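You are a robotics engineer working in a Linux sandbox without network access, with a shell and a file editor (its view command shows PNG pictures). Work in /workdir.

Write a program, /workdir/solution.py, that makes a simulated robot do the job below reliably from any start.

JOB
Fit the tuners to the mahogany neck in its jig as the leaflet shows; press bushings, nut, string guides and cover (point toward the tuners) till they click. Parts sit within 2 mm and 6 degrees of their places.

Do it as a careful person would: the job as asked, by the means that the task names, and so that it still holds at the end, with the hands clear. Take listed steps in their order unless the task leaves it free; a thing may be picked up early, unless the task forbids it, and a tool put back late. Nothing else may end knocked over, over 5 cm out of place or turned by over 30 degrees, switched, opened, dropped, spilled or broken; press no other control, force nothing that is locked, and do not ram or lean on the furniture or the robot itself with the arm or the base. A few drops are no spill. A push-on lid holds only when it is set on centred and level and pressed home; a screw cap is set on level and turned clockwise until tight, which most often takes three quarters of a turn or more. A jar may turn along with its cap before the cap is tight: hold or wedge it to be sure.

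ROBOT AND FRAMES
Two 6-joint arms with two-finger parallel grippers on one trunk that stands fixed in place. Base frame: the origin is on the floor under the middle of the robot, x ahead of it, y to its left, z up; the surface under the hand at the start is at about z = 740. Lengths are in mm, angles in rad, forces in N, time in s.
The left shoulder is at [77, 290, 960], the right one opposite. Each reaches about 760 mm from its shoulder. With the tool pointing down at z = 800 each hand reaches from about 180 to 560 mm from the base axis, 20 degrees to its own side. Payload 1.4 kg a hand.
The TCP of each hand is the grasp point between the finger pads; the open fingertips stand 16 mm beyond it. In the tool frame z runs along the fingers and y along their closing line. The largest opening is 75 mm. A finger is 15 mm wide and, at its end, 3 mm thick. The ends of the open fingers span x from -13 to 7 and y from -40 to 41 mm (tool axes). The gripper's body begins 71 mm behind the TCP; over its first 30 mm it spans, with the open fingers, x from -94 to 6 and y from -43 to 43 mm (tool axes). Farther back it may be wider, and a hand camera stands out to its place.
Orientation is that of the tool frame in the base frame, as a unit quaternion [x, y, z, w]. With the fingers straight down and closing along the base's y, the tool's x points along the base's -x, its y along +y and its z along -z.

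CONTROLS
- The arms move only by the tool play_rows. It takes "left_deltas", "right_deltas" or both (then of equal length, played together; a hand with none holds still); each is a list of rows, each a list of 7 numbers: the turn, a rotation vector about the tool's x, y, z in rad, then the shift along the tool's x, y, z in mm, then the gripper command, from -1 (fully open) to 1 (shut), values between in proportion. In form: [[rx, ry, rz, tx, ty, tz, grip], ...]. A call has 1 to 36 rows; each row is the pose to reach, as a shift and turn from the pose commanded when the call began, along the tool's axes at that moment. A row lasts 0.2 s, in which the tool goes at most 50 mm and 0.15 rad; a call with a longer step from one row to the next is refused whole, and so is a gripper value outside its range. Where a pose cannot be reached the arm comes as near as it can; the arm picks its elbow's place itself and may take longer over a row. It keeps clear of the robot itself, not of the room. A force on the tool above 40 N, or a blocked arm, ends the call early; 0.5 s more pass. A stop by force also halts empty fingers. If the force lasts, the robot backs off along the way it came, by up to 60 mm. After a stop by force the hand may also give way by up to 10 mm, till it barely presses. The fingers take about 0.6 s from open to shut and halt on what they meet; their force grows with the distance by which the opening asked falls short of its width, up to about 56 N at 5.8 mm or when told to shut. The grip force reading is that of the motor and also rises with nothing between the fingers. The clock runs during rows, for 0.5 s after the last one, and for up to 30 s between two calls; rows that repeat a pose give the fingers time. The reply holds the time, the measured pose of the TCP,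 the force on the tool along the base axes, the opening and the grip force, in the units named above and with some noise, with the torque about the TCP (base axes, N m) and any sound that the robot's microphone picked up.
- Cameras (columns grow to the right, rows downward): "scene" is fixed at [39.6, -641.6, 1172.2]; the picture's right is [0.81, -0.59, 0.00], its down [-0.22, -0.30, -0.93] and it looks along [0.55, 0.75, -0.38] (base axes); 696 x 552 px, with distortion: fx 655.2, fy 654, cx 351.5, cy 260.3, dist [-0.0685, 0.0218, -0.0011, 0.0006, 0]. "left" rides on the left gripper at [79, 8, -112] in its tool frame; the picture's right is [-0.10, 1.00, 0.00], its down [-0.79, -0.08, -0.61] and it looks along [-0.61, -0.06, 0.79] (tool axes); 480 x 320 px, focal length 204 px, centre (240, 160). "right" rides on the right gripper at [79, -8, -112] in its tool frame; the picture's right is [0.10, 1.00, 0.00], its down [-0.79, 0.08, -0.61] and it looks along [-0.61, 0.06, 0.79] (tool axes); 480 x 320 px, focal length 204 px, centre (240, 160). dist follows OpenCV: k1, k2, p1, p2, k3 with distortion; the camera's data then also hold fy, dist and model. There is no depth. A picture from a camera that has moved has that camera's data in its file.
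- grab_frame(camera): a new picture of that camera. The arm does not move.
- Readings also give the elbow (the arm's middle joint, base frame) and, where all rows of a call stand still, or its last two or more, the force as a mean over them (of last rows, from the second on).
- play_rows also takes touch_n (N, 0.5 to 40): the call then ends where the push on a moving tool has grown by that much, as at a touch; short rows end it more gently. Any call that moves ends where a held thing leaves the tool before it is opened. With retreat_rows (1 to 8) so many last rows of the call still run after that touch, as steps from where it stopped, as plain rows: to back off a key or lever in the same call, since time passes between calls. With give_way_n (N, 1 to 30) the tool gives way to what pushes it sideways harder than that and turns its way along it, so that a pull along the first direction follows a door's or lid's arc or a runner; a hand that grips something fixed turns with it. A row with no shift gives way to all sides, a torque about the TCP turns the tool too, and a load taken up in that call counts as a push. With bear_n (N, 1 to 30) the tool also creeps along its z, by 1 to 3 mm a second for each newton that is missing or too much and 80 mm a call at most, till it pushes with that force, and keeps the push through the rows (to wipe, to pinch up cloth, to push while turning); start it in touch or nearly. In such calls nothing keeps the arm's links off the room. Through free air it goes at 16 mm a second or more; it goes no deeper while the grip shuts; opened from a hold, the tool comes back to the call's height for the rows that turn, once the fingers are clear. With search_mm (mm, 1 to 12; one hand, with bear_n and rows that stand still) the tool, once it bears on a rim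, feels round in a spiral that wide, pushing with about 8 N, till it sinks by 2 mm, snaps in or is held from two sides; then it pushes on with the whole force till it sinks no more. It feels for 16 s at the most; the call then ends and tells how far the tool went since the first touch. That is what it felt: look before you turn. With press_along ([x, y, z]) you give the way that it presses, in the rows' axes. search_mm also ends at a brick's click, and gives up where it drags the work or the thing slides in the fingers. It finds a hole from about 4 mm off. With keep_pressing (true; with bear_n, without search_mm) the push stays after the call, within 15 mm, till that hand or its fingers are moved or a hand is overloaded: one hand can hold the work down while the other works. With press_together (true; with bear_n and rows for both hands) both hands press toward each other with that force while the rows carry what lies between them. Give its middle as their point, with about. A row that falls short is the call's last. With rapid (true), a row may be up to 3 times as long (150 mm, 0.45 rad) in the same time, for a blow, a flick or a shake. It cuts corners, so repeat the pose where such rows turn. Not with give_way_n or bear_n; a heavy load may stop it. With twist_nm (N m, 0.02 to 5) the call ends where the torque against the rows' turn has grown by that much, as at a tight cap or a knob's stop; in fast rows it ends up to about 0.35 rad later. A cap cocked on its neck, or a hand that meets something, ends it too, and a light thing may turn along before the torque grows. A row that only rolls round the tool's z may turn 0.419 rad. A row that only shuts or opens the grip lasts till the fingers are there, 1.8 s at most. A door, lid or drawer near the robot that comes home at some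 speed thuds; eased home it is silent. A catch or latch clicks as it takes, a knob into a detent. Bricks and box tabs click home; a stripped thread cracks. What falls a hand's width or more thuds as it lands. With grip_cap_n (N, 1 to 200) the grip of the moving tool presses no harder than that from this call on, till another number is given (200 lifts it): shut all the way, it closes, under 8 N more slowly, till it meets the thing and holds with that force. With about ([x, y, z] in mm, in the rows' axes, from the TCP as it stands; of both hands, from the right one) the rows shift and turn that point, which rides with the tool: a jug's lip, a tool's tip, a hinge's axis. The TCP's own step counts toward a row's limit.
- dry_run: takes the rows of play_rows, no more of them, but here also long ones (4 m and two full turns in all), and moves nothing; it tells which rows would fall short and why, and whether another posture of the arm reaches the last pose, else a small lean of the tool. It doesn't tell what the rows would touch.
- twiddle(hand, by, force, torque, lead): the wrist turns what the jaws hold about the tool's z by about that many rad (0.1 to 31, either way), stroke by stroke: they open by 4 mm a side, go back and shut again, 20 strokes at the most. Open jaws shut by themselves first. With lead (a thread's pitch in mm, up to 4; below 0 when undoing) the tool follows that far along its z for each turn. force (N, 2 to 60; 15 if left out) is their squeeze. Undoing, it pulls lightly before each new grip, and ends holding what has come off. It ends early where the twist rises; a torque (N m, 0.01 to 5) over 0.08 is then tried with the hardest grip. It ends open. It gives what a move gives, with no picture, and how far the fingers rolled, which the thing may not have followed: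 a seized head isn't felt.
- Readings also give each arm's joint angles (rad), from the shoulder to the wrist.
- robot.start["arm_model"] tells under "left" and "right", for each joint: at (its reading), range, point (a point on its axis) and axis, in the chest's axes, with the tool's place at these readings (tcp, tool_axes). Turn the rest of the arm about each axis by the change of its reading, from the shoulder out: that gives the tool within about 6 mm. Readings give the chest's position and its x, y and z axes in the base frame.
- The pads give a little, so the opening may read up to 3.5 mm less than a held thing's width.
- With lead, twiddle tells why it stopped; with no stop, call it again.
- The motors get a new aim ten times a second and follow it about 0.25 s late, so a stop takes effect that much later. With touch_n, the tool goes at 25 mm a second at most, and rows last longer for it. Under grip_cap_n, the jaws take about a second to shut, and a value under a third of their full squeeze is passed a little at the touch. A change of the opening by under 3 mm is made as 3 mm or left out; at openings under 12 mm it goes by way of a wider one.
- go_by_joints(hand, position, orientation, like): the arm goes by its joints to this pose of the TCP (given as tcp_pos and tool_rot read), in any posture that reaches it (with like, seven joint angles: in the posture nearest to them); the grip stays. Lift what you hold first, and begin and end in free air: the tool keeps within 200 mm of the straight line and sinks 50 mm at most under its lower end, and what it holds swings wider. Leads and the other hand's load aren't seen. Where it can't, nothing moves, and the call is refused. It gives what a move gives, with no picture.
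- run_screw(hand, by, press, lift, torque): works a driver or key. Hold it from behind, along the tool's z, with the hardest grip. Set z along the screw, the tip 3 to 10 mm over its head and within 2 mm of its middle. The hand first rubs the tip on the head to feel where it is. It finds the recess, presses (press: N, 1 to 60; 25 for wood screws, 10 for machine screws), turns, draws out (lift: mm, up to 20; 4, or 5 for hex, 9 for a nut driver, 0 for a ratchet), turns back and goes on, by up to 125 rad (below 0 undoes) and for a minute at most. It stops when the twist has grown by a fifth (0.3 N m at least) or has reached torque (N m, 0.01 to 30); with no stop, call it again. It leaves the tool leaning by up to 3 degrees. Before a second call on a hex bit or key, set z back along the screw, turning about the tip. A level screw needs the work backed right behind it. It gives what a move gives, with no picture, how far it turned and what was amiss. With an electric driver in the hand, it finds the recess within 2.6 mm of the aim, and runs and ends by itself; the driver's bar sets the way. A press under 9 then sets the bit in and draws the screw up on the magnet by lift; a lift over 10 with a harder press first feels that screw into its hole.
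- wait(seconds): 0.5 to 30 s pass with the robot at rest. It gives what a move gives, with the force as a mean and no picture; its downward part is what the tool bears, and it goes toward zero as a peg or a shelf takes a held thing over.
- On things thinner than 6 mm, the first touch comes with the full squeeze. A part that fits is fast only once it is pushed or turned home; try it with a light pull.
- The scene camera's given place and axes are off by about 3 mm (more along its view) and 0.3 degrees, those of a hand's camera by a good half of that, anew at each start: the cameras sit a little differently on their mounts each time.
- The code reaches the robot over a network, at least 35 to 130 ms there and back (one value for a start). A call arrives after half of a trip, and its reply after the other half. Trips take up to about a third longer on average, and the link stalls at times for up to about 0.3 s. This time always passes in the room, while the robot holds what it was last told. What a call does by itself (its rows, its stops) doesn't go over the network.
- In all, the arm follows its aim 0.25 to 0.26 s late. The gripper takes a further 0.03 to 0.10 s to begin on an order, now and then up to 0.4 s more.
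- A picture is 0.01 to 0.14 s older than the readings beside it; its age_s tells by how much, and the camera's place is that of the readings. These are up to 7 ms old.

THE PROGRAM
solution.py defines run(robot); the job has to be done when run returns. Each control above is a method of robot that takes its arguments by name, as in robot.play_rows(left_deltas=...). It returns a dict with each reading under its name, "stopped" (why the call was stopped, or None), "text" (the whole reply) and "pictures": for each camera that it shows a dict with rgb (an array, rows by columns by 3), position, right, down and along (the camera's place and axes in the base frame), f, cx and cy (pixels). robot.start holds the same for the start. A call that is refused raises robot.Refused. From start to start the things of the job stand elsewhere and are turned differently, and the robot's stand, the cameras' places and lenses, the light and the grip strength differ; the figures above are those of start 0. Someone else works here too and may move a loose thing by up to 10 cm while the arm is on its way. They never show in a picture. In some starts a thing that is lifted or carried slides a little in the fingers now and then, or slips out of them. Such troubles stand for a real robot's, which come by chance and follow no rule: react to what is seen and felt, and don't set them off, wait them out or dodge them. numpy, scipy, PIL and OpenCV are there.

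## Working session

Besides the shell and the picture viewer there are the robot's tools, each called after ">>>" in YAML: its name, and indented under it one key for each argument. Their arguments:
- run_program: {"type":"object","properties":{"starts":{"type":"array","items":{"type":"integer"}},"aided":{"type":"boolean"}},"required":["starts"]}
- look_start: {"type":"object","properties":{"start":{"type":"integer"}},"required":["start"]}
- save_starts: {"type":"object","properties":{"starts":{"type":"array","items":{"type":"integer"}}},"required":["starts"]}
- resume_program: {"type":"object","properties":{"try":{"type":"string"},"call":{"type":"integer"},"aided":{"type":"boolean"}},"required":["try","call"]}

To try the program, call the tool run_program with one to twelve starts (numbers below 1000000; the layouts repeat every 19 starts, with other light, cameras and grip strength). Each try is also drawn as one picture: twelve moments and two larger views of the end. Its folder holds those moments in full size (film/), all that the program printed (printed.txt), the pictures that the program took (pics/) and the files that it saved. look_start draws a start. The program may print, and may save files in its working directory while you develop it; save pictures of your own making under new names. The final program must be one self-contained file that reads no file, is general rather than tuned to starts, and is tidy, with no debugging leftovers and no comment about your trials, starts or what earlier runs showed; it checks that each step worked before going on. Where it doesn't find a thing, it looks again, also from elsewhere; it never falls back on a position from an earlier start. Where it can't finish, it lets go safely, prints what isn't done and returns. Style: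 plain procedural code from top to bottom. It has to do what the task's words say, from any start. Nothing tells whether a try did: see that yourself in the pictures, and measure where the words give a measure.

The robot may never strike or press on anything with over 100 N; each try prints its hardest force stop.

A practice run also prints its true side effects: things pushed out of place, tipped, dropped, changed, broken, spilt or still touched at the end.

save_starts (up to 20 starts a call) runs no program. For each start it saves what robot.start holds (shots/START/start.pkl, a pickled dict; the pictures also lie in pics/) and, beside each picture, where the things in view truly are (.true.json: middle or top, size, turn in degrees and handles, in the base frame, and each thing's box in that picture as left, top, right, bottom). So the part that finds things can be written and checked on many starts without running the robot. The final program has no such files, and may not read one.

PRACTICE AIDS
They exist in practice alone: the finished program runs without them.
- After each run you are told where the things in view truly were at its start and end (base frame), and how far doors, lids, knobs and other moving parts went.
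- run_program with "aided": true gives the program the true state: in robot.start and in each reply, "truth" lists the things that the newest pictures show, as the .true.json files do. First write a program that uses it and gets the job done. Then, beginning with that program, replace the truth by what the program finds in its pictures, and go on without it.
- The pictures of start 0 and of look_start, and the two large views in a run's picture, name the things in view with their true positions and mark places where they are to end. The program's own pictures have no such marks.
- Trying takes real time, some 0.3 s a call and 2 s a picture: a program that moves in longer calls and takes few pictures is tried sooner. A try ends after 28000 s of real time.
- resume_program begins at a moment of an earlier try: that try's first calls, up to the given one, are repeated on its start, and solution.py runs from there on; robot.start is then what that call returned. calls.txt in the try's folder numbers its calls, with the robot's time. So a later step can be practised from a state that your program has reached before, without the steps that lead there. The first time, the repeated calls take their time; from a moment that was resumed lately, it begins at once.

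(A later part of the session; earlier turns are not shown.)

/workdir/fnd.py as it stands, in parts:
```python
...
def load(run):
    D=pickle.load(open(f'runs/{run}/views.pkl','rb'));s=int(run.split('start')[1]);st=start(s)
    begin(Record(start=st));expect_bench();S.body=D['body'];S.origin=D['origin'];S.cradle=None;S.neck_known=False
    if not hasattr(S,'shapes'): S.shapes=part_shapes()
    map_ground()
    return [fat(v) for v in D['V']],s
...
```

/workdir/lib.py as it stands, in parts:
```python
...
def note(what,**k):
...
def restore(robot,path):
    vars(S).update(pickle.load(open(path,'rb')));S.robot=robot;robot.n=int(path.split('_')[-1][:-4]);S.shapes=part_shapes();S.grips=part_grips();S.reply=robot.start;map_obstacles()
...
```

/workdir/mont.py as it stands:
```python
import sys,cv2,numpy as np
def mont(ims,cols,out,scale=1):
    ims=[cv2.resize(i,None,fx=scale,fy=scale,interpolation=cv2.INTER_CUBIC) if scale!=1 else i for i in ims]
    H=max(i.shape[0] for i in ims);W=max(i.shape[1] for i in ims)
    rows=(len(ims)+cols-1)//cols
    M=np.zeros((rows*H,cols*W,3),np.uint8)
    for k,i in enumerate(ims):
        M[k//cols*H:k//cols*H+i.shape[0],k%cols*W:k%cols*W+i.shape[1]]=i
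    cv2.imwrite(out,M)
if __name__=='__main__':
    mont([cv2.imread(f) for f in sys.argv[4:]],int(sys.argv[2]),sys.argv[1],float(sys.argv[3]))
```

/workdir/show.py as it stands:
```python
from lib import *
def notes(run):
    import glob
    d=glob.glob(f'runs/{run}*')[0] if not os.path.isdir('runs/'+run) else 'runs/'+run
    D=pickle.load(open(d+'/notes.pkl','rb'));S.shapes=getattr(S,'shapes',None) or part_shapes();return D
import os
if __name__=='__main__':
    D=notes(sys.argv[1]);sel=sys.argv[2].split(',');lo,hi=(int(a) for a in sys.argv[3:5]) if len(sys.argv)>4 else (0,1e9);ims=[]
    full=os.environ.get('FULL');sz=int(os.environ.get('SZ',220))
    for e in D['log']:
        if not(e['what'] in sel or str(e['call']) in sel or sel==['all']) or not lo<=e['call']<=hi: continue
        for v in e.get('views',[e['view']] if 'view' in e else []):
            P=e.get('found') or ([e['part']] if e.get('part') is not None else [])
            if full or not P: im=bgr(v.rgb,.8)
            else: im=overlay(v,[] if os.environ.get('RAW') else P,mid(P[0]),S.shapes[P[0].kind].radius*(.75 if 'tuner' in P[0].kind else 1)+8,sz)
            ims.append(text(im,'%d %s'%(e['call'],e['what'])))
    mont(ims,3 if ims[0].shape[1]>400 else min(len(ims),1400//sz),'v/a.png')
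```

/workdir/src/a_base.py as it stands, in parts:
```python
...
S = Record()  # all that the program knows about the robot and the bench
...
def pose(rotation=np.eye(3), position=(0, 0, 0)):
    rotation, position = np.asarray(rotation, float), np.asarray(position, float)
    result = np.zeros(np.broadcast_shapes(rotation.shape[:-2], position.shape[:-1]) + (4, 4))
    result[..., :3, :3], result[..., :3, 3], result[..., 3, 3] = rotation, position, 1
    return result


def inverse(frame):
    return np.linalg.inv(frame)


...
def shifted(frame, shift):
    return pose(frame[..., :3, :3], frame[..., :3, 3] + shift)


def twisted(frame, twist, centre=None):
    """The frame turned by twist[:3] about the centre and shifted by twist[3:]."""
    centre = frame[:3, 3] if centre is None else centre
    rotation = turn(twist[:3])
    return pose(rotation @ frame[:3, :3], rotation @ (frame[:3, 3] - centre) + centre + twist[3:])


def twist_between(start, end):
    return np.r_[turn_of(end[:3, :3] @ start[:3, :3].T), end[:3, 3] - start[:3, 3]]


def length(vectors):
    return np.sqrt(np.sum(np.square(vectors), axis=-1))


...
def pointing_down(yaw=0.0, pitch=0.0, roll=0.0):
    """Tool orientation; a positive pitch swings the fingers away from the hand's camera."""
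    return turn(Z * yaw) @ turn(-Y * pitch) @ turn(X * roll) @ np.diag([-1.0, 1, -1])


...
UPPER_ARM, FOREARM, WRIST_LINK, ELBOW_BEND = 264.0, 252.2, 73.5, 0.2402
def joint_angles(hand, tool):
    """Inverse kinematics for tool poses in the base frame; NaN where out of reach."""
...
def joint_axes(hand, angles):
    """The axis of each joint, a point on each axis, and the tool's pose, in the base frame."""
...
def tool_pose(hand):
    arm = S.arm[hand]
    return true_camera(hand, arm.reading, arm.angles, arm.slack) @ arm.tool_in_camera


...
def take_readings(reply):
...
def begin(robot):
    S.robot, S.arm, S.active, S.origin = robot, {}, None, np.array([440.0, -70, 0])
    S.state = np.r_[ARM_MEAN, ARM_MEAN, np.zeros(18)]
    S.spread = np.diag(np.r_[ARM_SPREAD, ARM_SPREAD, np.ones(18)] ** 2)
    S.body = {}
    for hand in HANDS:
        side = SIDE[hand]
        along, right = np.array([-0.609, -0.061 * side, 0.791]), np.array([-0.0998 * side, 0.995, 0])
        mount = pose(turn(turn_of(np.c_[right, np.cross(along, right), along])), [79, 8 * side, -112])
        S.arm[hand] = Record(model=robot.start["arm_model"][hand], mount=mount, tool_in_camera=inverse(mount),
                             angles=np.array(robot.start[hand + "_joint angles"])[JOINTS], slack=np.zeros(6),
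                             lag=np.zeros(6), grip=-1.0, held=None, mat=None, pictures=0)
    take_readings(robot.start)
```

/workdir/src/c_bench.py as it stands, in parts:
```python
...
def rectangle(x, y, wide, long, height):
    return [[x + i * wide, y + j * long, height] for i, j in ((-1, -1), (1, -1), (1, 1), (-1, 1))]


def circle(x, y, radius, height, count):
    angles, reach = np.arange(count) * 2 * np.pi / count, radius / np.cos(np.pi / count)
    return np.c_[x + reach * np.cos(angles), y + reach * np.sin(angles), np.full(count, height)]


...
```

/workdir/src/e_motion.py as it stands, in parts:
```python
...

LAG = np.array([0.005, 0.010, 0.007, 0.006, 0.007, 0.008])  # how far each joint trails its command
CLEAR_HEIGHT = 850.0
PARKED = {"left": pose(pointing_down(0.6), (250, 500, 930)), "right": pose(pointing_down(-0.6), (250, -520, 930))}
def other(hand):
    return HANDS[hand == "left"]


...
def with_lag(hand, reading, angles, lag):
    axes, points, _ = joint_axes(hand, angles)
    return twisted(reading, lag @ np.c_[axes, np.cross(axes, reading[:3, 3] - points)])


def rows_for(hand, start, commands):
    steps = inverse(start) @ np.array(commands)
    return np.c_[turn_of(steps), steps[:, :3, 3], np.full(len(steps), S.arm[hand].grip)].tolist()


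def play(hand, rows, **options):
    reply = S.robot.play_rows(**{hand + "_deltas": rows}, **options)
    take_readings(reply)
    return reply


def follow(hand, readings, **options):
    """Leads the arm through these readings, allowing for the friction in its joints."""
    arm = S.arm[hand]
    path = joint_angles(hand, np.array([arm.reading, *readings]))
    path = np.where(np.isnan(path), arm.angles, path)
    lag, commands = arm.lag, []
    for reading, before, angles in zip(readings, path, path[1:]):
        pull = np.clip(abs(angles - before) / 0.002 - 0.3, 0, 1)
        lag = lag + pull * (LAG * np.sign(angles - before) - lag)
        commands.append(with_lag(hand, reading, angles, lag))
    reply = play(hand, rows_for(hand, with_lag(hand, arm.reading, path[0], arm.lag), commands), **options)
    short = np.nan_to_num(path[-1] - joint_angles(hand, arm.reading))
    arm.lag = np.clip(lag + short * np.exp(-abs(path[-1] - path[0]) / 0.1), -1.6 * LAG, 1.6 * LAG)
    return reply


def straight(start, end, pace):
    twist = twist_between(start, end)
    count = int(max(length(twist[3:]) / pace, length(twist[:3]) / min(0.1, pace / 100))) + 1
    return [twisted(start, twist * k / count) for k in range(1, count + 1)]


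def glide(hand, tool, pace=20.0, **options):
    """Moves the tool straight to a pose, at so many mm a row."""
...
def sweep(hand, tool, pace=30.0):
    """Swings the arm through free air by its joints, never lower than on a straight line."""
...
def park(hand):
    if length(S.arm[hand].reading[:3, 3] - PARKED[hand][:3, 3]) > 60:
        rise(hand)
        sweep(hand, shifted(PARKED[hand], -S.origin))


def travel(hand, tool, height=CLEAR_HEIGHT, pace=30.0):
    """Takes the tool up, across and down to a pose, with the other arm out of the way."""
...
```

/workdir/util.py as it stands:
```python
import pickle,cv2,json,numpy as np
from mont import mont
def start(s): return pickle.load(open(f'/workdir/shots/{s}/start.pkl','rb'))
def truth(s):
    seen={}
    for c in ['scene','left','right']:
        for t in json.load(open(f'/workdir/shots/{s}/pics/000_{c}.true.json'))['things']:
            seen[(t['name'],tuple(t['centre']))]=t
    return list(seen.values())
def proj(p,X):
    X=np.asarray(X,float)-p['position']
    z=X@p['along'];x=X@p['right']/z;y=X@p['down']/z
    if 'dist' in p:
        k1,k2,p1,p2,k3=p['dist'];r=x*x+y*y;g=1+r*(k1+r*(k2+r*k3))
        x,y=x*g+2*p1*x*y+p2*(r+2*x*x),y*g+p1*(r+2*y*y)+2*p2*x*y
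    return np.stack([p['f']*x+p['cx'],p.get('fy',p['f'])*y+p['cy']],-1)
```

View /workdir/v/a.png

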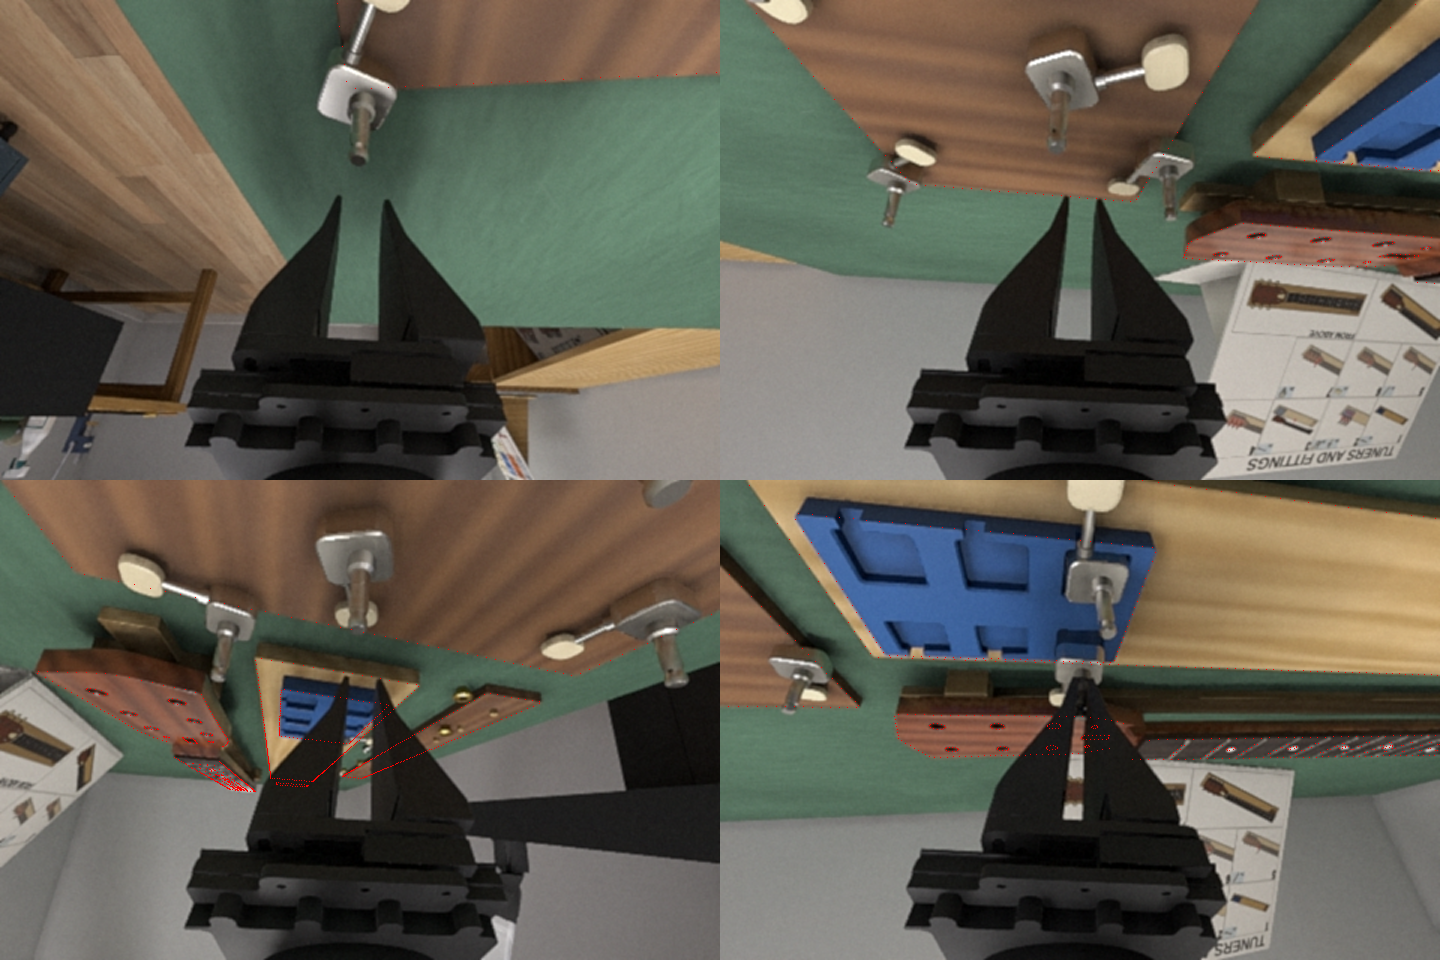

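```bash
cd /workdir
cp solution.py exp_tuner.py
cat > solution.py <<'E'
import os;os.environ['OMP_NUM_THREADS']='1';os.environ['OPENBLAS_NUM_THREADS']='1'
import sys;sys.path.insert(0,'/workdir')
from lib import *
def run(robot):
    begin(robot);rng=np.random.default_rng(int(abs(robot.start['right_tcp_pos'][0]*10)));L=[]
    for hand,pos,yaw,pitch in (('right',(470,-60,850),.4,0),('right',(600,-100,850),.2,.5),('left',(330,300,850),1.,.2),('right',(300,-250,850),-1,-.3)):
        sweep(other(hand),shifted(PARKED[other(hand)],-S.origin)) if length(S.arm[other(hand)].reading[:3,3]-PARKED[other(hand)][:3,3])>60 else None
        C=pose(pointing_down(yaw,pitch),pos)
        take_readings(robot.go_by_joints(hand=hand,position=list(pos),orientation=Rotation.from_matrix(C[:3,:3]).as_quat().tolist()))
        arm=S.arm[hand];q0=joint_angles(hand,C);F0=joint_axes(hand,q0)[2];dq=np.zeros(6)
        for i in range(70):
            hold=i%7==6
            if not hold: dq=dq*.9+rng.normal(size=6)*rng.choice([.002,.005,.012],6)
            N=C0=pose(pointing_down(yaw,pitch),pos)@inverse(F0)@joint_axes(hand,q0+dq)[2]
            n=1 if i%2 else 3
            rows=rows_for(hand,C,[twisted(C,twist_between(C,N)*(k+1)/n) for k in range(n)]*(5 if hold else 1))
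            r=play(hand,rows);C=N
            L.append(dict(hand=hand,pos=pos,c=joint_angles(hand,C),q=joint_angles(hand,arm.reading),raw=arm.angles,hold=hold,n=n,t=r['time_s'],C=C,R=arm.reading))
    pickle.dump(L,open('fr.pkl','wb'))
E
```

```text
(no output)
```

>>> run_program:
  starts: [0,21]
  aided: true

```text
start 0: the program ran to its end; ended at 369 s after 287 calls; force stops 0; side effects: none; picture: runs/011_start0/film.png
truly, at the start (base frame, mm): mahogany neck middle [605.0, 210.0, 777.0], turned -89.0 degrees; bass side tuner middle [390.0, -178.0, 767.0], turned -9.0 degrees; bass side tuner middle [501.0, -172.0, 767.0], turned 24.0 degrees; bass side tuner middle [565.0, -140.0, 767.0], turned -104.0 degrees; treble side tuner middle [362.0, -264.0, 767.0], turned -27.0 degrees; treble side tuner middle [474.0, -252.0, 767.0], turned -153.0 degrees; treble side tuner middle [578.0, -270.0, 767.0], turned 39.0 degrees; tuner bushing middle [352.0, 190.0, 753.0], turned 86.0 degrees; tuner bushing middle [398.0, 351.0, 744.0], turned 168.0 degrees; tuner bushing middle [396.0, -75.0, 744.0], turned -90.0 degrees; tuner bushing middle [382.0, 43.0, 753.0], turned 158.0 degrees; tuner bushing middle [392.0, 246.0, 746.0], turned 94.0 degrees; tuner bushing middle [375.0, -12.0, 753.0], turned -56.0 degrees; bone nut middle [395.0, 410.0, 742.0], turned 178.0 degrees; truss rod cover middle [332.0, 259.0, 751.0], turned 0.0 degrees; string guide middle [317.0, 328.0, 744.0], turned 25.0 degrees
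truly, at the end (base frame, mm): mahogany neck middle [605.0, 210.0, 777.0], turned -89.0 degrees; bass side tuner middle [390.0, -178.0, 767.0], turned -9.0 degrees; bass side tuner middle [501.0, -172.0, 767.0], turned 24.0 degrees; bass side tuner middle [565.0, -140.0, 767.0], turned -104.0 degrees; treble side tuner middle [362.0, -264.0, 767.0], turned -27.0 degrees; treble side tuner middle [474.0, -252.0, 767.0], turned -153.0 degrees; treble side tuner middle [578.0, -270.0, 767.0], turned 39.0 degrees; tuner bushing middle [352.0, 190.0, 753.0], turned 86.0 degrees; tuner bushing middle [398.0, 351.0, 744.0], turned 168.0 degrees; tuner bushing middle [396.0, -75.0, 744.0], turned -90.0 degrees; tuner bushing middle [382.0, 43.0, 753.0], turned 158.0 degrees; tuner bushing middle [392.0, 246.0, 746.0], turned 94.0 degrees; tuner bushing middle [375.0, -12.0, 753.0], turned -56.0 degrees; bone nut middle [395.0, 410.0, 742.0], turned 178.0 degrees; truss rod cover middle [332.0, 259.0, 751.0], turned 0.0 degrees; string guide middle [317.0, 328.0, 744.0], turned 25.0 degrees

start 21: the program ran to its end; ended at 366 s after 287 calls; force stops 0; side effects: none; picture: runs/011_start21/film.png
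truly, at the start (base frame, mm): mahogany neck middle [483.0, 54.0, 777.0], turned -89.0 degrees; bass side tuner middle [189.0, -406.0, 761.0], turned 96.0 degrees; bass side tuner middle [268.0, -287.0, 767.0], turned -23.0 degrees; bass side tuner middle [509.0, -311.0, 758.0], turned -26.0 degrees; treble side tuner middle [252.0, -386.0, 767.0], turned -178.0 degrees; treble side tuner middle [345.0, -394.0, 767.0], turned 90.0 degrees; treble side tuner middle [463.0, -431.0, 767.0], turned -159.0 degrees; tuner bushing middle [246.0, 16.0, 744.0], turned -74.0 degrees; tuner bushing middle [247.0, -118.0, 744.0], turned 151.0 degrees; tuner bushing middle [229.0, 106.0, 753.0], turned 141.0 degrees; tuner bushing middle [182.0, -117.0, 746.0], turned 107.0 degrees; tuner bushing middle [212.0, -167.0, 753.0], turned -90.0 degrees; tuner bushing middle [179.0, -181.0, 744.0], turned -90.0 degrees; bone nut middle [214.0, 244.0, 751.0], turned 86.0 degrees; truss rod cover middle [176.0, 192.0, 746.0], turned -119.0 degrees; string guide middle [243.0, 180.0, 744.0], turned 127.0 degrees
truly, at the end (base frame, mm): mahogany neck middle [483.0, 54.0, 777.0], turned -89.0 degrees; bass side tuner middle [189.0, -406.0, 761.0], turned 96.0 degrees; bass side tuner middle [268.0, -287.0, 767.0], turned -23.0 degrees; bass side tuner middle [509.0, -311.0, 758.0], turned -26.0 degrees; treble side tuner middle [252.0, -386.0, 767.0], turned -178.0 degrees; treble side tuner middle [345.0, -394.0, 767.0], turned 90.0 degrees; treble side tuner middle [463.0, -431.0, 767.0], turned -159.0 degrees; tuner bushing middle [246.0, 16.0, 744.0], turned -74.0 degrees; tuner bushing middle [247.0, -118.0, 744.0], turned 151.0 degrees; tuner bushing middle [229.0, 106.0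, 753.0], turned 141.0 degrees; tuner bushing middle [182.0, -117.0, 746.0], turned 107.0 degrees; tuner bushing middle [212.0, -167.0, 753.0], turned -90.0 degrees; tuner bushing middle [179.0, -181.0, 744.0], turned -90.0 degrees; bone nut middle [214.0, 244.0, 751.0], turned 86.0 degrees; string guide middle [243.0, 180.0, 744.0], turned 127.0 degrees; string guide middle [244.0, 64.0, 744.0], turned -90.0 degrees
```

```bash
cd /workdir; cat > t.py <<'E'
from lib import *
ims=[]
for run in ('011_start0','011_start21'):
  L=pickle.load(open(f'runs/{run}/fr.pkl','rb'))
  for b in range(4):
    B=L[70*b:70*b+70];c=np.array([e['c'] for e in B])*1e3;q=np.array([e['q'] for e in B])*1e3;hold=np.array([e['hold'] for e in B])
    e=(c-q)[1:];dq=np.diff(q,axis=0);row=[]
    for j in range(6):
        im=np.full((170,230,3),255,np.uint8)
        for g in range(-30,31,10):
            cv2.line(im,(115+int(g*3.5),0),(115+int(g*3.5),170),(220,220,220) if g else (150,150,150));cv2.line(im,(0,85-g*4),(230,85-g*4),(220,220,220) if g else (150,150,150))
        for k in range(len(e)): cv2.circle(im,(int(115+dq[k,j]*3.5),int(85-e[k,j]*4)),2,(0,160,0) if hold[k+1] else (0,0,255) if B[k+1]['n']==1 else (255,0,0),-1)
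        cv2.rectangle(im,(0,0),(229,169),0);row.append(im)
    ims.append(np.hstack(row))
cv2.imwrite('v/a.png',np.vstack(ims))
E
python3 t.py
```

```text
(no output)
```

View /workdir/v/a.png

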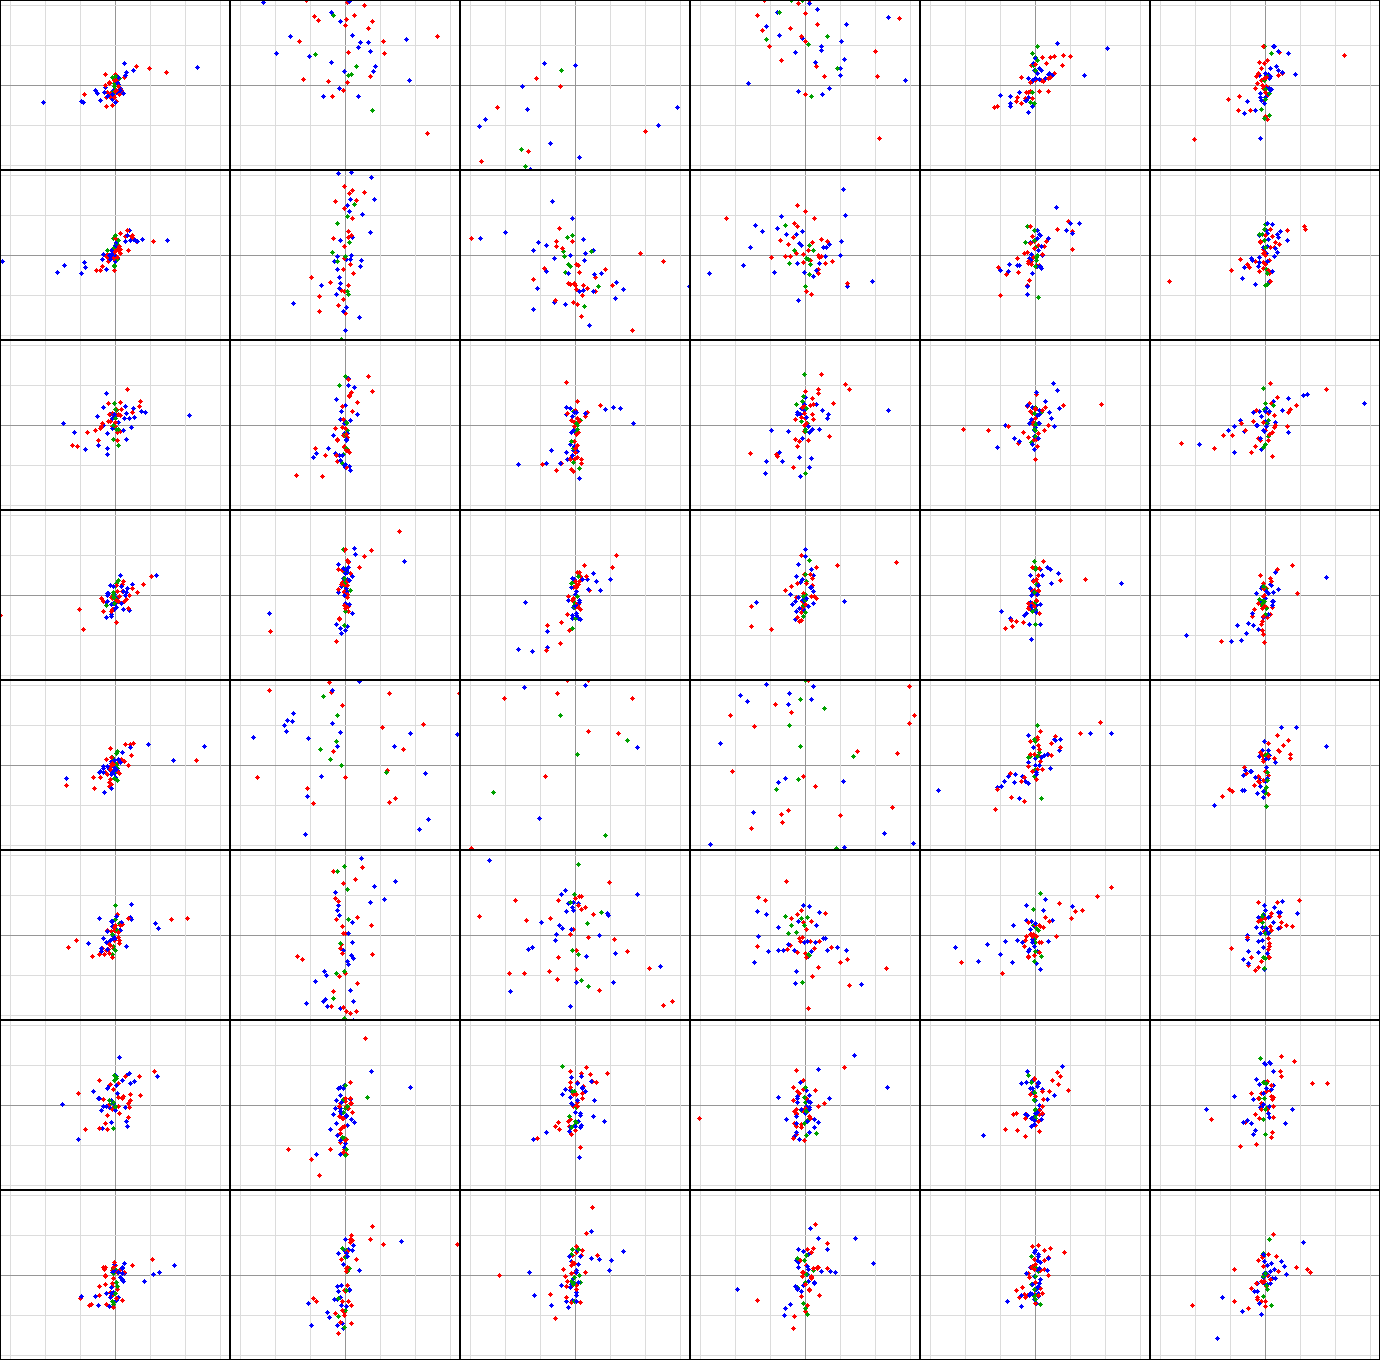

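```bash
cd /workdir; cat > t.py <<'E'
from lib import *
L=pickle.load(open(f'runs/011_start0/fr.pkl','rb'))
for b in range(4): print(L[70*b]['raw'])
B=L[70:140];c0=B[0]['c']
for e in B[:42]: print('H' if e['hold'] else e['n'],((e['c']-c0)*1e3)[1:4].round(),((e['raw']-c0)*1e3)[1:4].round(),((e['q']-c0)*1e3)[1:4].round(),twist_between(e['R'],e['C'])[3:].round(1))
E
python3 t.py
```

```text
[0.5  1.28 0.36 1.52 1.55 0.12]
[0.36 1.06 0.81 0.8  1.65 0.14]
[-0.04  0.12  2.22  0.69  1.72  0.96]
[-0.1   0.29  2.12  0.91  1.34  0.89]
3 [0. 0. 0.] [ 28. -18.  15.] [21. -6.  9.] [ 3.2  0.  10.5]
1 [-1. -0. -1.] [ 21. -13.   8.] [14.  3. -1.] [2.  2.  9.1]
3 [  1.  -4. -21.] [ 19. -17. -15.] [ 14.  -7. -18.] [1.  0.8 6.6]
1 [-12.  -4. -18.] [ 16. -15. -13.] [ 11.  -8. -17.] [ 2.1 -0.3 11.7]
3 [ -3.  -1. -20.] [ 12. -17.  -6.] [  4.  -3. -14.] [ 2.3 -1.3  4.4]
1 [ -5.  -4. -18.] [ 12. -18. -11.] [  4.  -2. -21.] [0.5 0.5 5.6]
H [ -5.  -4. -18.] [ 10. -18. -11.] [  5.  -5. -19.] [0.3 0.6 5.2]
1 [ -7.  -3. -27.] [ 12. -25.  -8.] [  5. -10. -18.] [1.4 1.  4.8]
3 [-14.  -3. -16.] [ 10. -27.  -8.] [  5. -16. -14.] [-0.8 -0.   6.1]
1 [-13.   7. -13.] [ 5. -8. -8.] [ -3.   9. -17.] [ 0.8 -0.7  5.9]
3 [-14.  -2. -31.] [  3. -10. -16.] [  1.  -3. -19.] [ 4.2 -0.2  9.4]
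1 [-10.  -6. -24.] [  5. -13. -15.] [ -3.   3. -23.] [2.6 1.2 6.9]
3 [ -1.  -4. -16.] [  5. -10. -16.] [  2.  -3. -18.] [-1.1  3.2  1.8]
H [ -1.  -4. -16.] [  5. -10. -16.] [ -2.   4. -24.] [-1.   2.9  1.6]
3 [ -2.  12. -10.] [ 3. -8. -8.] [ -1.   3. -13.] [-2.9 -0.4 -2.6]
1 [17. -1. -8.] [ 5. -6. -8.] [ -1.   7. -15.] [-1.8  0.7 -7.4]
3 [12.  8. 12.] [5. 8. 1.] [ 0. 19. -4.] [-2.9  0.8 -4.5]
1 [12.  7.  7.] [5. 8. 1.] [-0. 19. -4.] [-0.9  0.4 -3.2]
3 [22.  1.  5.] [14.  3.  8.] [ 8. 13.  3.] [ 0.9 -0.5 -4. ]
1 [14.  1.  6.] [16. -8. 13.] [9. 4. 7.] [-0.1  1.5 -1.3]
H [14.  1.  6.] [16. -8. 13.] [11.  1.  9.] [-0.2  1.2 -1.4]
1 [12.  2.  7.] [14. -6. 12.] [8. 7. 4.] [ 0.3  0.  -0.7]
3 [ 14. -18. -28.] [ 17. -18. -16.] [ 10.  -5. -23.] [3.6 1.4 2.5]
1 [ 17. -13. -18.] [ 17. -20. -15.] [ 11.  -6. -21.] [ 0.4  0.1 -1.2]
3 [ 29. -19. -18.] [ 17. -18. -18.] [  9.  -2. -28.] [-0.2  0.  -6.4]
1 [ 27. -15. -18.] [ 17. -11. -23.] [ 11.   0. -30.] [-1.   0.1 -5. ]
3 [ 24. -14. -17.] [ 23. -29.  -8.] [ 18. -19. -11.] [-0.4 -0.2 -4.5]
H [ 24. -14. -17.] [ 23. -29.  -8.] [ 16. -15. -15.] [-0.4 -0.5 -4.5]
3 [ 12. -14. -16.] [ 21. -27. -13.] [ 13.  -9. -21.] [-0.4  1.5  2.1]
1 [ -1. -12. -15.] [ 19. -27.  -6.] [ 13. -14. -13.] [1.3 0.4 7.8]
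3 [-14.  -9. -14.] [  5. -15. -11.] [ -1.  -0. -21.] [1.4 1.1 9.2]
1 [-16.  19. -11.] [ 2.  8. -8.] [ -3.  18. -14.] [ 0.8 -1.   6.5]
3 [-12.  21.  -9.] [-0. 15. -2.] [-4. 26. -9.] [ 2.6 -1.4  5.5]
1 [ -8.  18. -11.] [ 2. 15. -2.] [-5. 28. -9.] [ 3.6 -0.   5.6]
H [ -8.  18. -11.] [ 2. 15. -2.] [ -7.  31. -12.] [3.3 0.1 5.1]
1 [-17.  22. -10.] [-0. 13. -2.] [ -8.  29. -11.] [ 2.7 -0.3  7.1]
3 [-22.  27. -16.] [-2. 15. -6.] [ -8.  27. -11.] [ 2.8 -0.4  8.3]
1 [-20.  22. -13.] [-2. 15. -6.] [ -9.  30. -14.] [2.4 2.1 8.7]
3 [ -9.  26. -20.] [ -2.  22. -18.] [ -8.  35. -26.] [0.8 0.8 3.2]
1 [ -9.  34. -21.] [ -0.  20. -13.] [ -8.  36. -21.] [0.4 1.4 1.4]
3 [ -6.  13. -17.] [-0. -3. -2.] [-6.  9. -9.] [ 0.3  1.9 -0.6]
H [ -6.  13. -17.] [-0. -4. -2.] [-6.  9. -9.] [ 0.2  1.7 -0.7]
```

```bash
cd /workdir; python3 - <<'E'
p='src/e_motion.py';s=open(p).read()
i=s.index('def follow');j=s.index('def straight')
s=s[:i]+'''def usual_lag(angles):
    """How far each joint trails its command while it turns; the shoulder's friction grows with its load."""
    spread = UPPER_ARM * np.sin(angles[1]) + FOREARM * np.sin(angles[1] + angles[2] - ELBOW_BEND)
    return np.array([0.005, 0.0015 + 3.2e-5 * spread, 0.007, 0.006, 0.007, 0.007])


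def follow(hand, readings, **options):
    """Leads the arm through these readings, allowing for the friction in its joints."""
    arm = S.arm[hand]
    path = joint_angles(hand, np.array([arm.reading, *readings]))
    path = np.where(np.isnan(path), arm.angles, path)
    lag, commands, signs = arm.lag, [], np.array([[-1], [1]])
    for reading, before, angles in zip(readings, path, path[1:]):
        arm.extra_lag *= np.exp(-abs(angles - before) / 0.1)
        backward, forward = signs * usual_lag(angles) + arm.extra_lag
        pull = np.clip(abs(angles - before) / 0.002 - 0.3, 0, 1)
        lag = lag + pull * (np.where(angles > before, forward, backward) - lag)
        commands.append(with_lag(hand, reading, angles, lag))
    reply = play(hand, rows_for(hand, with_lag(hand, arm.reading, path[0], arm.lag), commands), **options)
    reached = joint_angles(hand, arm.reading)
    reached = np.where(np.isnan(reached), path[-1], reached)
    if reply["stopped"] or options:
        arm.lag, arm.extra_lag = lag, np.zeros((2, 6))
        return reply
    arm.lag = lag + (path[-1] - reached) * np.exp(-abs(path[-1] - path[0]) / 0.1)
    surplus = arm.lag - signs * usual_lag(reached) - arm.extra_lag
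    telling = (signs * (reached - path[0]) > 0.0015) | (signs * surplus > 0)
    arm.extra_lag = np.clip(arm.extra_lag + surplus * (0.7 * telling + 0.35 * telling[::-1] * 0) + 0.3 * (surplus * telling)[::-1], -0.03, 0.03)
    return reply


'''+s[j:]
s=s.replace(" * (0.7 * telling + 0.35 * telling[::-1] * 0) + 0.3 * (surplus * telling)[::-1]"," * 0.7 * telling + 0.3 * (surplus * telling)[::-1]")
s=s.replace('''LAG = np.array([0.005, 0.010, 0.007, 0.006, 0.007, 0.008])  # how far each joint trails its command
''','')
open(p,'w').write(s)
p='src/a_base.py';s=open(p).read()
s=s.replace("lag=np.zeros(6), grip","lag=np.zeros(6), extra_lag=np.zeros((2, 6)), grip")
open(p,'w').write(s)
E
cat > solution.py <<'E'
import os;os.environ['OMP_NUM_THREADS']='1';os.environ['OPENBLAS_NUM_THREADS']='1'
import sys;sys.path.insert(0,'/workdir')
from lib import *
def run(robot):
    begin(robot);rng=np.random.default_rng(1);L=[];S.origin=np.zeros(3);S.state[:]=0
    for hand,pos,yaw,pitch in (('right',(430,-100,830),.4,0),('right',(600,-100,830),.2,.5),('left',(330,300,830),1.,.2),('left',(500,0,830),-.4,.45)):
        C=pose(pointing_down(yaw,pitch),pos);travel(hand,shifted(C,Z*30));o=[]
        for rep in range(5):
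            T=shifted(C,np.r_[rng.normal(size=2)*4,0]);glide(hand,shifted(T,Z*25));row=[]
            for dz,pace in ((12,8),(3,4),(3,4),(3,4),(0,2),(0,2)):
                if dz==3 and len(row)==1: T=shifted(T,np.r_[rng.normal(size=2)*.7,0])
                glide(hand,shifted(T,Z*dz),pace);row.append(twist_between(tool_pose(hand),shifted(T,Z*dz))[3:])
            o.append(row)
        o=np.array(o);print(S.arm[hand].angles[2],'xy',np.sqrt((o[...,:2]**2).sum(2).mean(0)).round(1),'z',np.sqrt((o[...,2]**2).mean(0)).round(1))
E
```

```text
(no output)
```

>>> run_program:
  starts: [0]
  aided: true

```text
start 0: the program ran to its end; ended at 162 s after 153 calls; force stops 0; side effects: none; picture: runs/012_start0/film.png
truly, at the start (base frame, mm): mahogany neck middle [605.0, 210.0, 777.0], turned -89.0 degrees; bass side tuner middle [390.0, -178.0, 767.0], turned -9.0 degrees; bass side tuner middle [501.0, -172.0, 767.0], turned 24.0 degrees; bass side tuner middle [565.0, -140.0, 767.0], turned -104.0 degrees; treble side tuner middle [362.0, -264.0, 767.0], turned -27.0 degrees; treble side tuner middle [474.0, -252.0, 767.0], turned -153.0 degrees; treble side tuner middle [578.0, -270.0, 767.0], turned 39.0 degrees; tuner bushing middle [352.0, 190.0, 753.0], turned 86.0 degrees; tuner bushing middle [398.0, 351.0, 744.0], turned 168.0 degrees; tuner bushing middle [396.0, -75.0, 744.0], turned -90.0 degrees; tuner bushing middle [382.0, 43.0, 753.0], turned 158.0 degrees; tuner bushing middle [392.0, 246.0, 746.0], turned 94.0 degrees; tuner bushing middle [375.0, -12.0, 753.0], turned -56.0 degrees; bone nut middle [395.0, 410.0, 742.0], turned 178.0 degrees; truss rod cover middle [332.0, 259.0, 751.0], turned 0.0 degrees; string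 guide middle [317.0, 328.0, 744.0], turned 25.0 degrees
truly, at the end (base frame, mm): mahogany neck middle [605.0, 210.0, 777.0], turned -89.0 degrees; bass side tuner middle [390.0, -178.0, 767.0], turned -9.0 degrees; bass side tuner middle [501.0, -172.0, 767.0], turned 24.0 degrees; bass side tuner middle [565.0, -140.0, 767.0], turned -104.0 degrees; treble side tuner middle [362.0, -264.0, 767.0], turned -27.0 degrees; treble side tuner middle [474.0, -252.0, 767.0], turned -153.0 degrees; treble side tuner middle [578.0, -270.0, 767.0], turned 39.0 degrees; tuner bushing middle [352.0, 190.0, 753.0], turned 86.0 degrees; tuner bushing middle [398.0, 351.0, 744.0], turned 168.0 degrees; tuner bushing middle [396.0, -75.0, 744.0], turned -90.0 degrees; tuner bushing middle [382.0, 43.0, 753.0], turned 158.0 degrees; tuner bushing middle [392.0, 246.0, 746.0], turned 94.0 degrees; tuner bushing middle [375.0, -12.0, 753.0], turned -56.0 degrees; bone nut middle [395.0, 410.0, 742.0], turned 178.0 degrees; truss rod cover middle [332.0, 259.0, 751.0], turned 0.0 degrees; string guide middle [317.0, 328.0, 744.0], turned 25.0 degrees
1.211 xy [1.8 0.6 1.  0.7 0.9 1.1] z [1.3 0.7 0.9 0.5 2.3 1. ]
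0.929 xy [1.6 0.7 1.7 1.4 1.  1. ] z [2.4 2.6 2.4 2.1 1.2 1.7]
2.258 xy [1.  0.9 0.9 0.8 1.2 0.8] z [1.3 0.8 0.6 0.8 0.9 0.5]
1.155 xy [1.2 1.2 1.  0.9 1.5 2.3] z [3.3 2.1 1.5 0.7 1.3 3.1]
```

```bash
cd /workdir; cat > solution.py <<'E'
import os;os.environ['OMP_NUM_THREADS']='1';os.environ['OPENBLAS_NUM_THREADS']='1'
import sys;sys.path.insert(0,'/workdir')
from lib import *
def run(robot):
    begin(robot);L=[];S.origin=np.zeros(3);S.state[:]=0;hand='right';park('left');arm=S.arm[hand]
    for pos,yaw,pitch in (((430,-100,830),.4,0),((330,-200,830),.4,0)):
        C=pose(pointing_down(yaw,pitch),pos)
        take_readings(robot.go_by_joints(hand=hand,position=list(pos),orientation=Rotation.from_matrix(C[:3,:3]).as_quat().tolist()))
        def mv(d,n,tag,extra=0):
            nonlocal C
            N=shifted(C,np.array(d,float));play(hand,rows_for(hand,C,[shifted(C,np.array(d)*(k+1)/n) for k in range(n)]+[N]*extra));C=N
            L.append(dict(tag=tag,C=C,R=arm.reading,raw=arm.angles,c=joint_angles(hand,C)))
        for i in range(8): mv((0,0,25),3,'up');mv((0,0,-25),3,'down')
        for i in range(6): mv((0,0,25),3,'up');mv((0,0,-25),12,'slowdown',3)
        mv((0,0,25),3,'up');mv((0,0,-25),3,'down')
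        for i in range(10): mv((0,0,-.02),1,'tiny')
        for i in range(16): mv((0,0,-1),1,'1mm')
        for i in range(22): mv((0,0,1.5),1,'1.5up')
    pickle.dump(L,open('fr.pkl','wb'))
E
cat > t.py <<'E'
from lib import *
L=pickle.load(open(sorted(glob.glob('runs/*/fr.pkl'))[-1],'rb'))
n=len(L)//2
for a,b in zip(L[:n],L[n:]):
    if a['tag']!='up': print('%-8s'%a['tag'],*[f"{twist_between(e['C'],e['R'])[3:].round(1)} {((e['raw']-e['c'])*1e3).round().astype(int)}".ljust(50) for e in (a,b)])
E
```

```text
(no output)
```

>>> run_program:
  starts: [0]
  aided: true

```text
start 0: the program ran to its end; ended at 187 s after 159 calls; force stops 0; side effects: none; picture: runs/013_start0/film.png
truly, at the start (base frame, mm): mahogany neck middle [605.0, 210.0, 777.0], turned -89.0 degrees; bass side tuner middle [390.0, -178.0, 767.0], turned -9.0 degrees; bass side tuner middle [501.0, -172.0, 767.0], turned 24.0 degrees; bass side tuner middle [565.0, -140.0, 767.0], turned -104.0 degrees; treble side tuner middle [362.0, -264.0, 767.0], turned -27.0 degrees; treble side tuner middle [474.0, -252.0, 767.0], turned -153.0 degrees; treble side tuner middle [578.0, -270.0, 767.0], turned 39.0 degrees; tuner bushing middle [352.0, 190.0, 753.0], turned 86.0 degrees; tuner bushing middle [398.0, 351.0, 744.0], turned 168.0 degrees; tuner bushing middle [396.0, -75.0, 744.0], turned -90.0 degrees; tuner bushing middle [382.0, 43.0, 753.0], turned 158.0 degrees; tuner bushing middle [392.0, 246.0, 746.0], turned 94.0 degrees; tuner bushing middle [375.0, -12.0, 753.0], turned -56.0 degrees; bone nut middle [395.0, 410.0, 742.0], turned 178.0 degrees; truss rod cover middle [332.0, 259.0, 751.0], turned 0.0 degrees; string guide middle [317.0, 328.0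, 744.0], turned 25.0 degrees
truly, at the end (base frame, mm): mahogany neck middle [605.0, 210.0, 777.0], turned -89.0 degrees; bass side tuner middle [390.0, -178.0, 767.0], turned -9.0 degrees; bass side tuner middle [501.0, -172.0, 767.0], turned 24.0 degrees; bass side tuner middle [565.0, -140.0, 767.0], turned -104.0 degrees; treble side tuner middle [362.0, -264.0, 767.0], turned -27.0 degrees; treble side tuner middle [474.0, -252.0, 767.0], turned -153.0 degrees; treble side tuner middle [578.0, -270.0, 767.0], turned 39.0 degrees; tuner bushing middle [352.0, 190.0, 753.0], turned 86.0 degrees; tuner bushing middle [398.0, 351.0, 744.0], turned 168.0 degrees; tuner bushing middle [396.0, -75.0, 744.0], turned -90.0 degrees; tuner bushing middle [382.0, 43.0, 753.0], turned 158.0 degrees; tuner bushing middle [392.0, 246.0, 746.0], turned 94.0 degrees; tuner bushing middle [375.0, -12.0, 753.0], turned -56.0 degrees; bone nut middle [395.0, 410.0, 742.0], turned 178.0 degrees; truss rod cover middle [332.0, 259.0, 751.0], turned 0.0 degrees; string guide middle [317.0, 328.0, 744.0], turned 25.0 degrees
```

```bash
cd /workdir; python3 t.py
```

```text
down     [1.9 0.9 5.4] [  0  -7 -12   5   2   4]            [1.8 1.1 4.6] [  2  -5 -13  11   2   4]           
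down     [2.7 1.5 7.4] [  0  -7 -21  12   2   4]            [1.8 0.3 4.5] [ -1  -7 -10   8   2   2]           
down     [1.1 1.  4.8] [  0  -7 -11   5   2   4]            [1.6 0.3 4.8] [  0  -7 -12  11   2   2]           
down     [2.2 1.4 6.8] [  0  -7 -18  10   2   4]            [1.3 0.6 5.1] [  0  -9 -12  11   2   2]           
down     [1.3 1.8 5.5] [  2  -7 -14   8   2   4]            [1.2 0.7 4. ] [ 0 -7 -8  8  2  2]                 
down     [2.6 2.  6.8] [  0  -5 -21  12   2   4]            [2.8 0.5 3.5] [ -1  -4 -13   6   2   1]           
down     [2.8 1.7 6.8] [  0  -5 -21  12   2   4]            [2.3 0.9 2.9] [  0  -4 -10   3   2   1]           
down     [1.8 0.7 5.7] [ -2  -5 -16  10   2   4]            [2.3 0.1 3.6] [ -1  -4 -13   8   2   1]           
slowdown [1.9 1.1 6. ] [  0  -5 -18  12   2   4]            [1.5 0.2 3.9] [ -1  -5 -12   8   2   1]           
slowdown [2.8 1.1 7. ] [ -2  -5 -23  14   2   2]            [2.  0.6 4.4] [  0  -5 -13  10   2   1]           
slowdown [2.6 1.3 6.2] [  0  -3 -23  14   0   2]            [2.8 1.  3.4] [  0  -2 -13   6   2   1]           
slowdown [1.1 0.6 4.5] [  0  -3 -14  10   0   2]            [1.9 0.3 4.6] [ -1  -7 -12  10   2   1]           
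slowdown [1.8 0.6 5.4] [ -2  -3 -18  14   0   2]            [1.5 0.4 3.7] [-1 -7 -8  6  2  1]                 
slowdown [0.9 0.2 4.8] [  0  -3 -14  12   0   2]            [2.6 0.6 4.7] [ -1  -5 -15  11   2   1]           
down     [1.8 1.5 6.4] [  0  -3 -21  14   0   2]            [1.9 0.3 3.4] [  0  -5 -10   6   2   1]           
tiny     [1.8 1.5 6.4] [  0  -3 -21  14   0   2]            [1.9 0.2 3.4] [  0  -5 -10   6   2   1]           
tiny     [1.7 1.5 6.3] [  0  -3 -21  14   0   2]            [1.8 0.2 3.3] [  0  -5 -10   6   2   1]           
tiny     [1.7 1.4 6.4] [  0  -3 -19  14   0   2]            [1.8 0.2 3.4] [  0  -4 -10   6   2   1]           
tiny     [1.6 1.4 6.3] [  0  -3 -19  14   0   2]            [1.7 0.2 3.4] [  0  -4 -10   6   2   1]           
tiny     [1.6 1.4 6.3] [  0  -3 -19  14   0   2]            [1.7 0.2 3.3] [ -1  -4 -10   6   2   1]           
tiny     [1.5 1.4 6.2] [  0  -3 -19  14   0   2]            [1.6 0.1 3.3] [ -1  -4 -10   7   2   1]           
tiny     [1.5 1.4 6.2] [  0  -3 -19  14   0   2]            [1.6 0.1 3.3] [ -1  -4 -10   7   2   1]           
tiny     [1.5 1.3 6.2] [  0  -3 -19  15   0   2]            [1.5 0.1 3.3] [ -1  -4 -10   7   2   1]           
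tiny     [1.4 1.3 6.2] [  0  -3 -19  15   0   2]            [1.5 0.1 3.3] [ -1  -4 -10   7   2   1]           
tiny     [1.4 1.3 6.1] [  0  -3 -19  15   0   2]            [1.5 0.1 3.2] [ -1  -5 -10   7   2   1]           
1mm      [1.2 0.9 5.9] [  0  -4 -16  14   0   2]            [2.  0.2 3.2] [ -1  -3 -10   6   2   1]           
1mm      [1.3 0.7 6. ] [  0  -5 -15  10   0   2]            [2.2 0.4 2.8] [ -1  -2 -11   5   2   1]           
1mm      [1.2 0.6 6.1] [  0  -6 -13  11   0   2]            [2.2 0.4 3.8] [ -1  -4 -13   9   2   1]           
1mm      [0.9 0.3 6. ] [ -2  -8 -12  11   0   2]            [2.6 0.2 3.8] [ -1  -4 -13   8   2   1]           
1mm      [0.8 0.5 6. ] [  0  -9 -10  10   0   2]            [2.1 0.4 4. ] [ -1  -6 -11   9   2   1]           
1mm      [0.7 0.4 7. ] [  0 -10 -12  13   0   2]            [2.3 0.2 3.9] [ -1  -5 -13   8   2   1]           
1mm      [1.  0.5 6.7] [  0  -8 -14  14   0   2]            [1.8 0.  3.3] [ -1  -5 -10   7   2   1]           
1mm      [1.7 1.1 7.5] [  0 -10 -16  13   0   2]            [1.7 0.1 4.3] [ -1  -7 -12  11   2   1]           
1mm      [2.2 1.  7.2] [ -2  -7 -18  13   0   2]            [2.4 0.4 4.1] [ -1  -6 -12   7   0   1]           
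1mm      [2.3 1.  6.9] [ -2  -7 -17  12   0   2]            [2.2 0.6 4.1] [ -1  -7 -12   8   0   1]           
1mm      [2.1 1.6 7.5] [  0  -8 -18  14   0   2]            [2.2 0.5 4.1] [ -1  -7 -12   8   0   1]           
1mm      [1.8 1.8 6.8] [  2  -6 -18  11   0   2]            [2.  0.6 4.3] [ -1  -7 -11   9   0   1]           
1mm      [2.3 0.9 6.6] [ -2  -9 -15   9   0   2]            [2.3 0.2 4. ] [ -1  -6 -13  10   0   1]           
1mm      [2.3 0.9 6.2] [ -2  -6 -16   9   0   2]            [2.1 0.5 4.1] [  0  -7 -11   9   0   1]           
1mm      [1.  0.6 5.4] [ 0 -8 -9  8  0  2]                  [1.8 0.5 4.3] [  0  -7 -11   9   0   1]           
1mm      [0.9 0.6 6.1] [  0  -9 -11  11   0   2]            [2.1 0.3 3.8] [-1 -7 -9  8  0  1]                 
1.5up    [0.8 0.7 4.7] [ 0 -7 -8  7  0  2]                  [ 2.1 -0.1  2.4] [-3 -4 -7  4  0  1]              
1.5up    [0.7 0.7 3.3] [ 0 -5 -6  2  0  2]                  [ 1.9 -0.2  1. ] [-3  0 -5 -2  0  1]              
1.5up    [0.6 0.1 1.8] [-2 -3 -3 -1  0  2]                  [ 0.2 -0.8 -0.1] [-1  3 -3  0  0  1]              
1.5up    [ 0.3 -0.1  0.7] [-2 -1  0 -3  0  2]               [-0.9 -1.  -1.4] [-1  6 -1 -1  0  1]              
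1.5up    [-0.6 -0.6 -0.4] [-2  1  0 -1  0  2]               [-1. -1. -2.] [-1  9 -1 -1  0  1]                 
1.5up    [-0.8 -0.6 -1.1] [-2  3  0 -2  0  2]               [-2.5 -1.  -3.3] [ 0 13  2 -2  0  1]              
1.5up    [-1.5 -0.7 -2. ] [ 0  5  1 -2  0  2]               [-2.5 -1.1 -4.1] [ 0 16  0 -4  0  1]              
1.5up    [-1.8 -1.3 -2.2] [-2  6  0  0  0  2]               [-3.2 -1.3 -4.8] [ 0 17  1 -2  0  1]              
1.5up    [-2.3 -1.  -3.4] [0 8 2 0 0 2]                     [-3.  -1.5 -4.5] [-1 16  0 -1  0  1]              
1.5up    [-2.4 -1.2 -4.1] [-2 10  3 -2  0  2]               [-3.4 -1.5 -3.9] [-1 14  2  1  0  1]              
1.5up    [-2.7 -1.7 -5.3] [-2 12  4 -3  0  2]               [-3.2 -1.9 -4.5] [-1 16  3 -2  0  1]              
1.5up    [-2.  -1.3 -5.1] [-2 13  0 -1  0  2]               [-2.4 -1.7 -5.3] [-1 19  0 -4  0  1]              
1.5up    [-2.6 -2.  -6.1] [-2 15  3 -2  0  2]               [-2.8 -1.6 -5.3] [-1 19  1 -4  0  1]              
1.5up    [-2.8 -1.6 -6.8] [-2 17  3 -1  0  2]               [-3.  -1.9 -5. ] [-1 18  3 -3  0  1]              
1.5up    [-3.4 -1.9 -7.5] [ 0 16  4 -3  0  2]               [-2.8 -1.6 -4.5] [-3 18 -1  0  0  1]              
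1.5up    [-2.7 -1.8 -7.4] [-2 18  2 -3  0  0]               [-3.  -1.8 -4.7] [-1 17  2 -2  0  1]              
1.5up    [-2.8 -1.4 -7.3] [ 0 19 -1  1  0  2]               [-2.  -1.8 -4.7] [-3 18  0 -3  0 -1]              
1.5up    [-2.9 -1.6 -8.4] [ 0 21  2 -2  0  2]               [-2.6 -1.4 -4.7] [-1 17  1 -2  0  1]              
1.5up    [-3.4 -1.6 -8.7] [ 0 20  4 -3  0  2]               [-2.8 -1.5 -4.9] [-1 17  2 -3  0  1]              
1.5up    [-2.1 -1.4 -7.6] [-2 22 -5  1  0  0]               [-3.2 -1.5 -5.3] [-1 16  5 -6  0  1]              
1.5up    [-1.8 -1.5 -8.1] [-2 20 -2 -4  0  0]               [-2.2 -1.7 -5.4] [-1 19  1 -4  0  1]              
1.5up    [-2.3 -1.6 -7.9] [-2 22 -3  1  0  0]               [-2.7 -2.  -5.8] [-3 21  2 -4  0 -1]              
```

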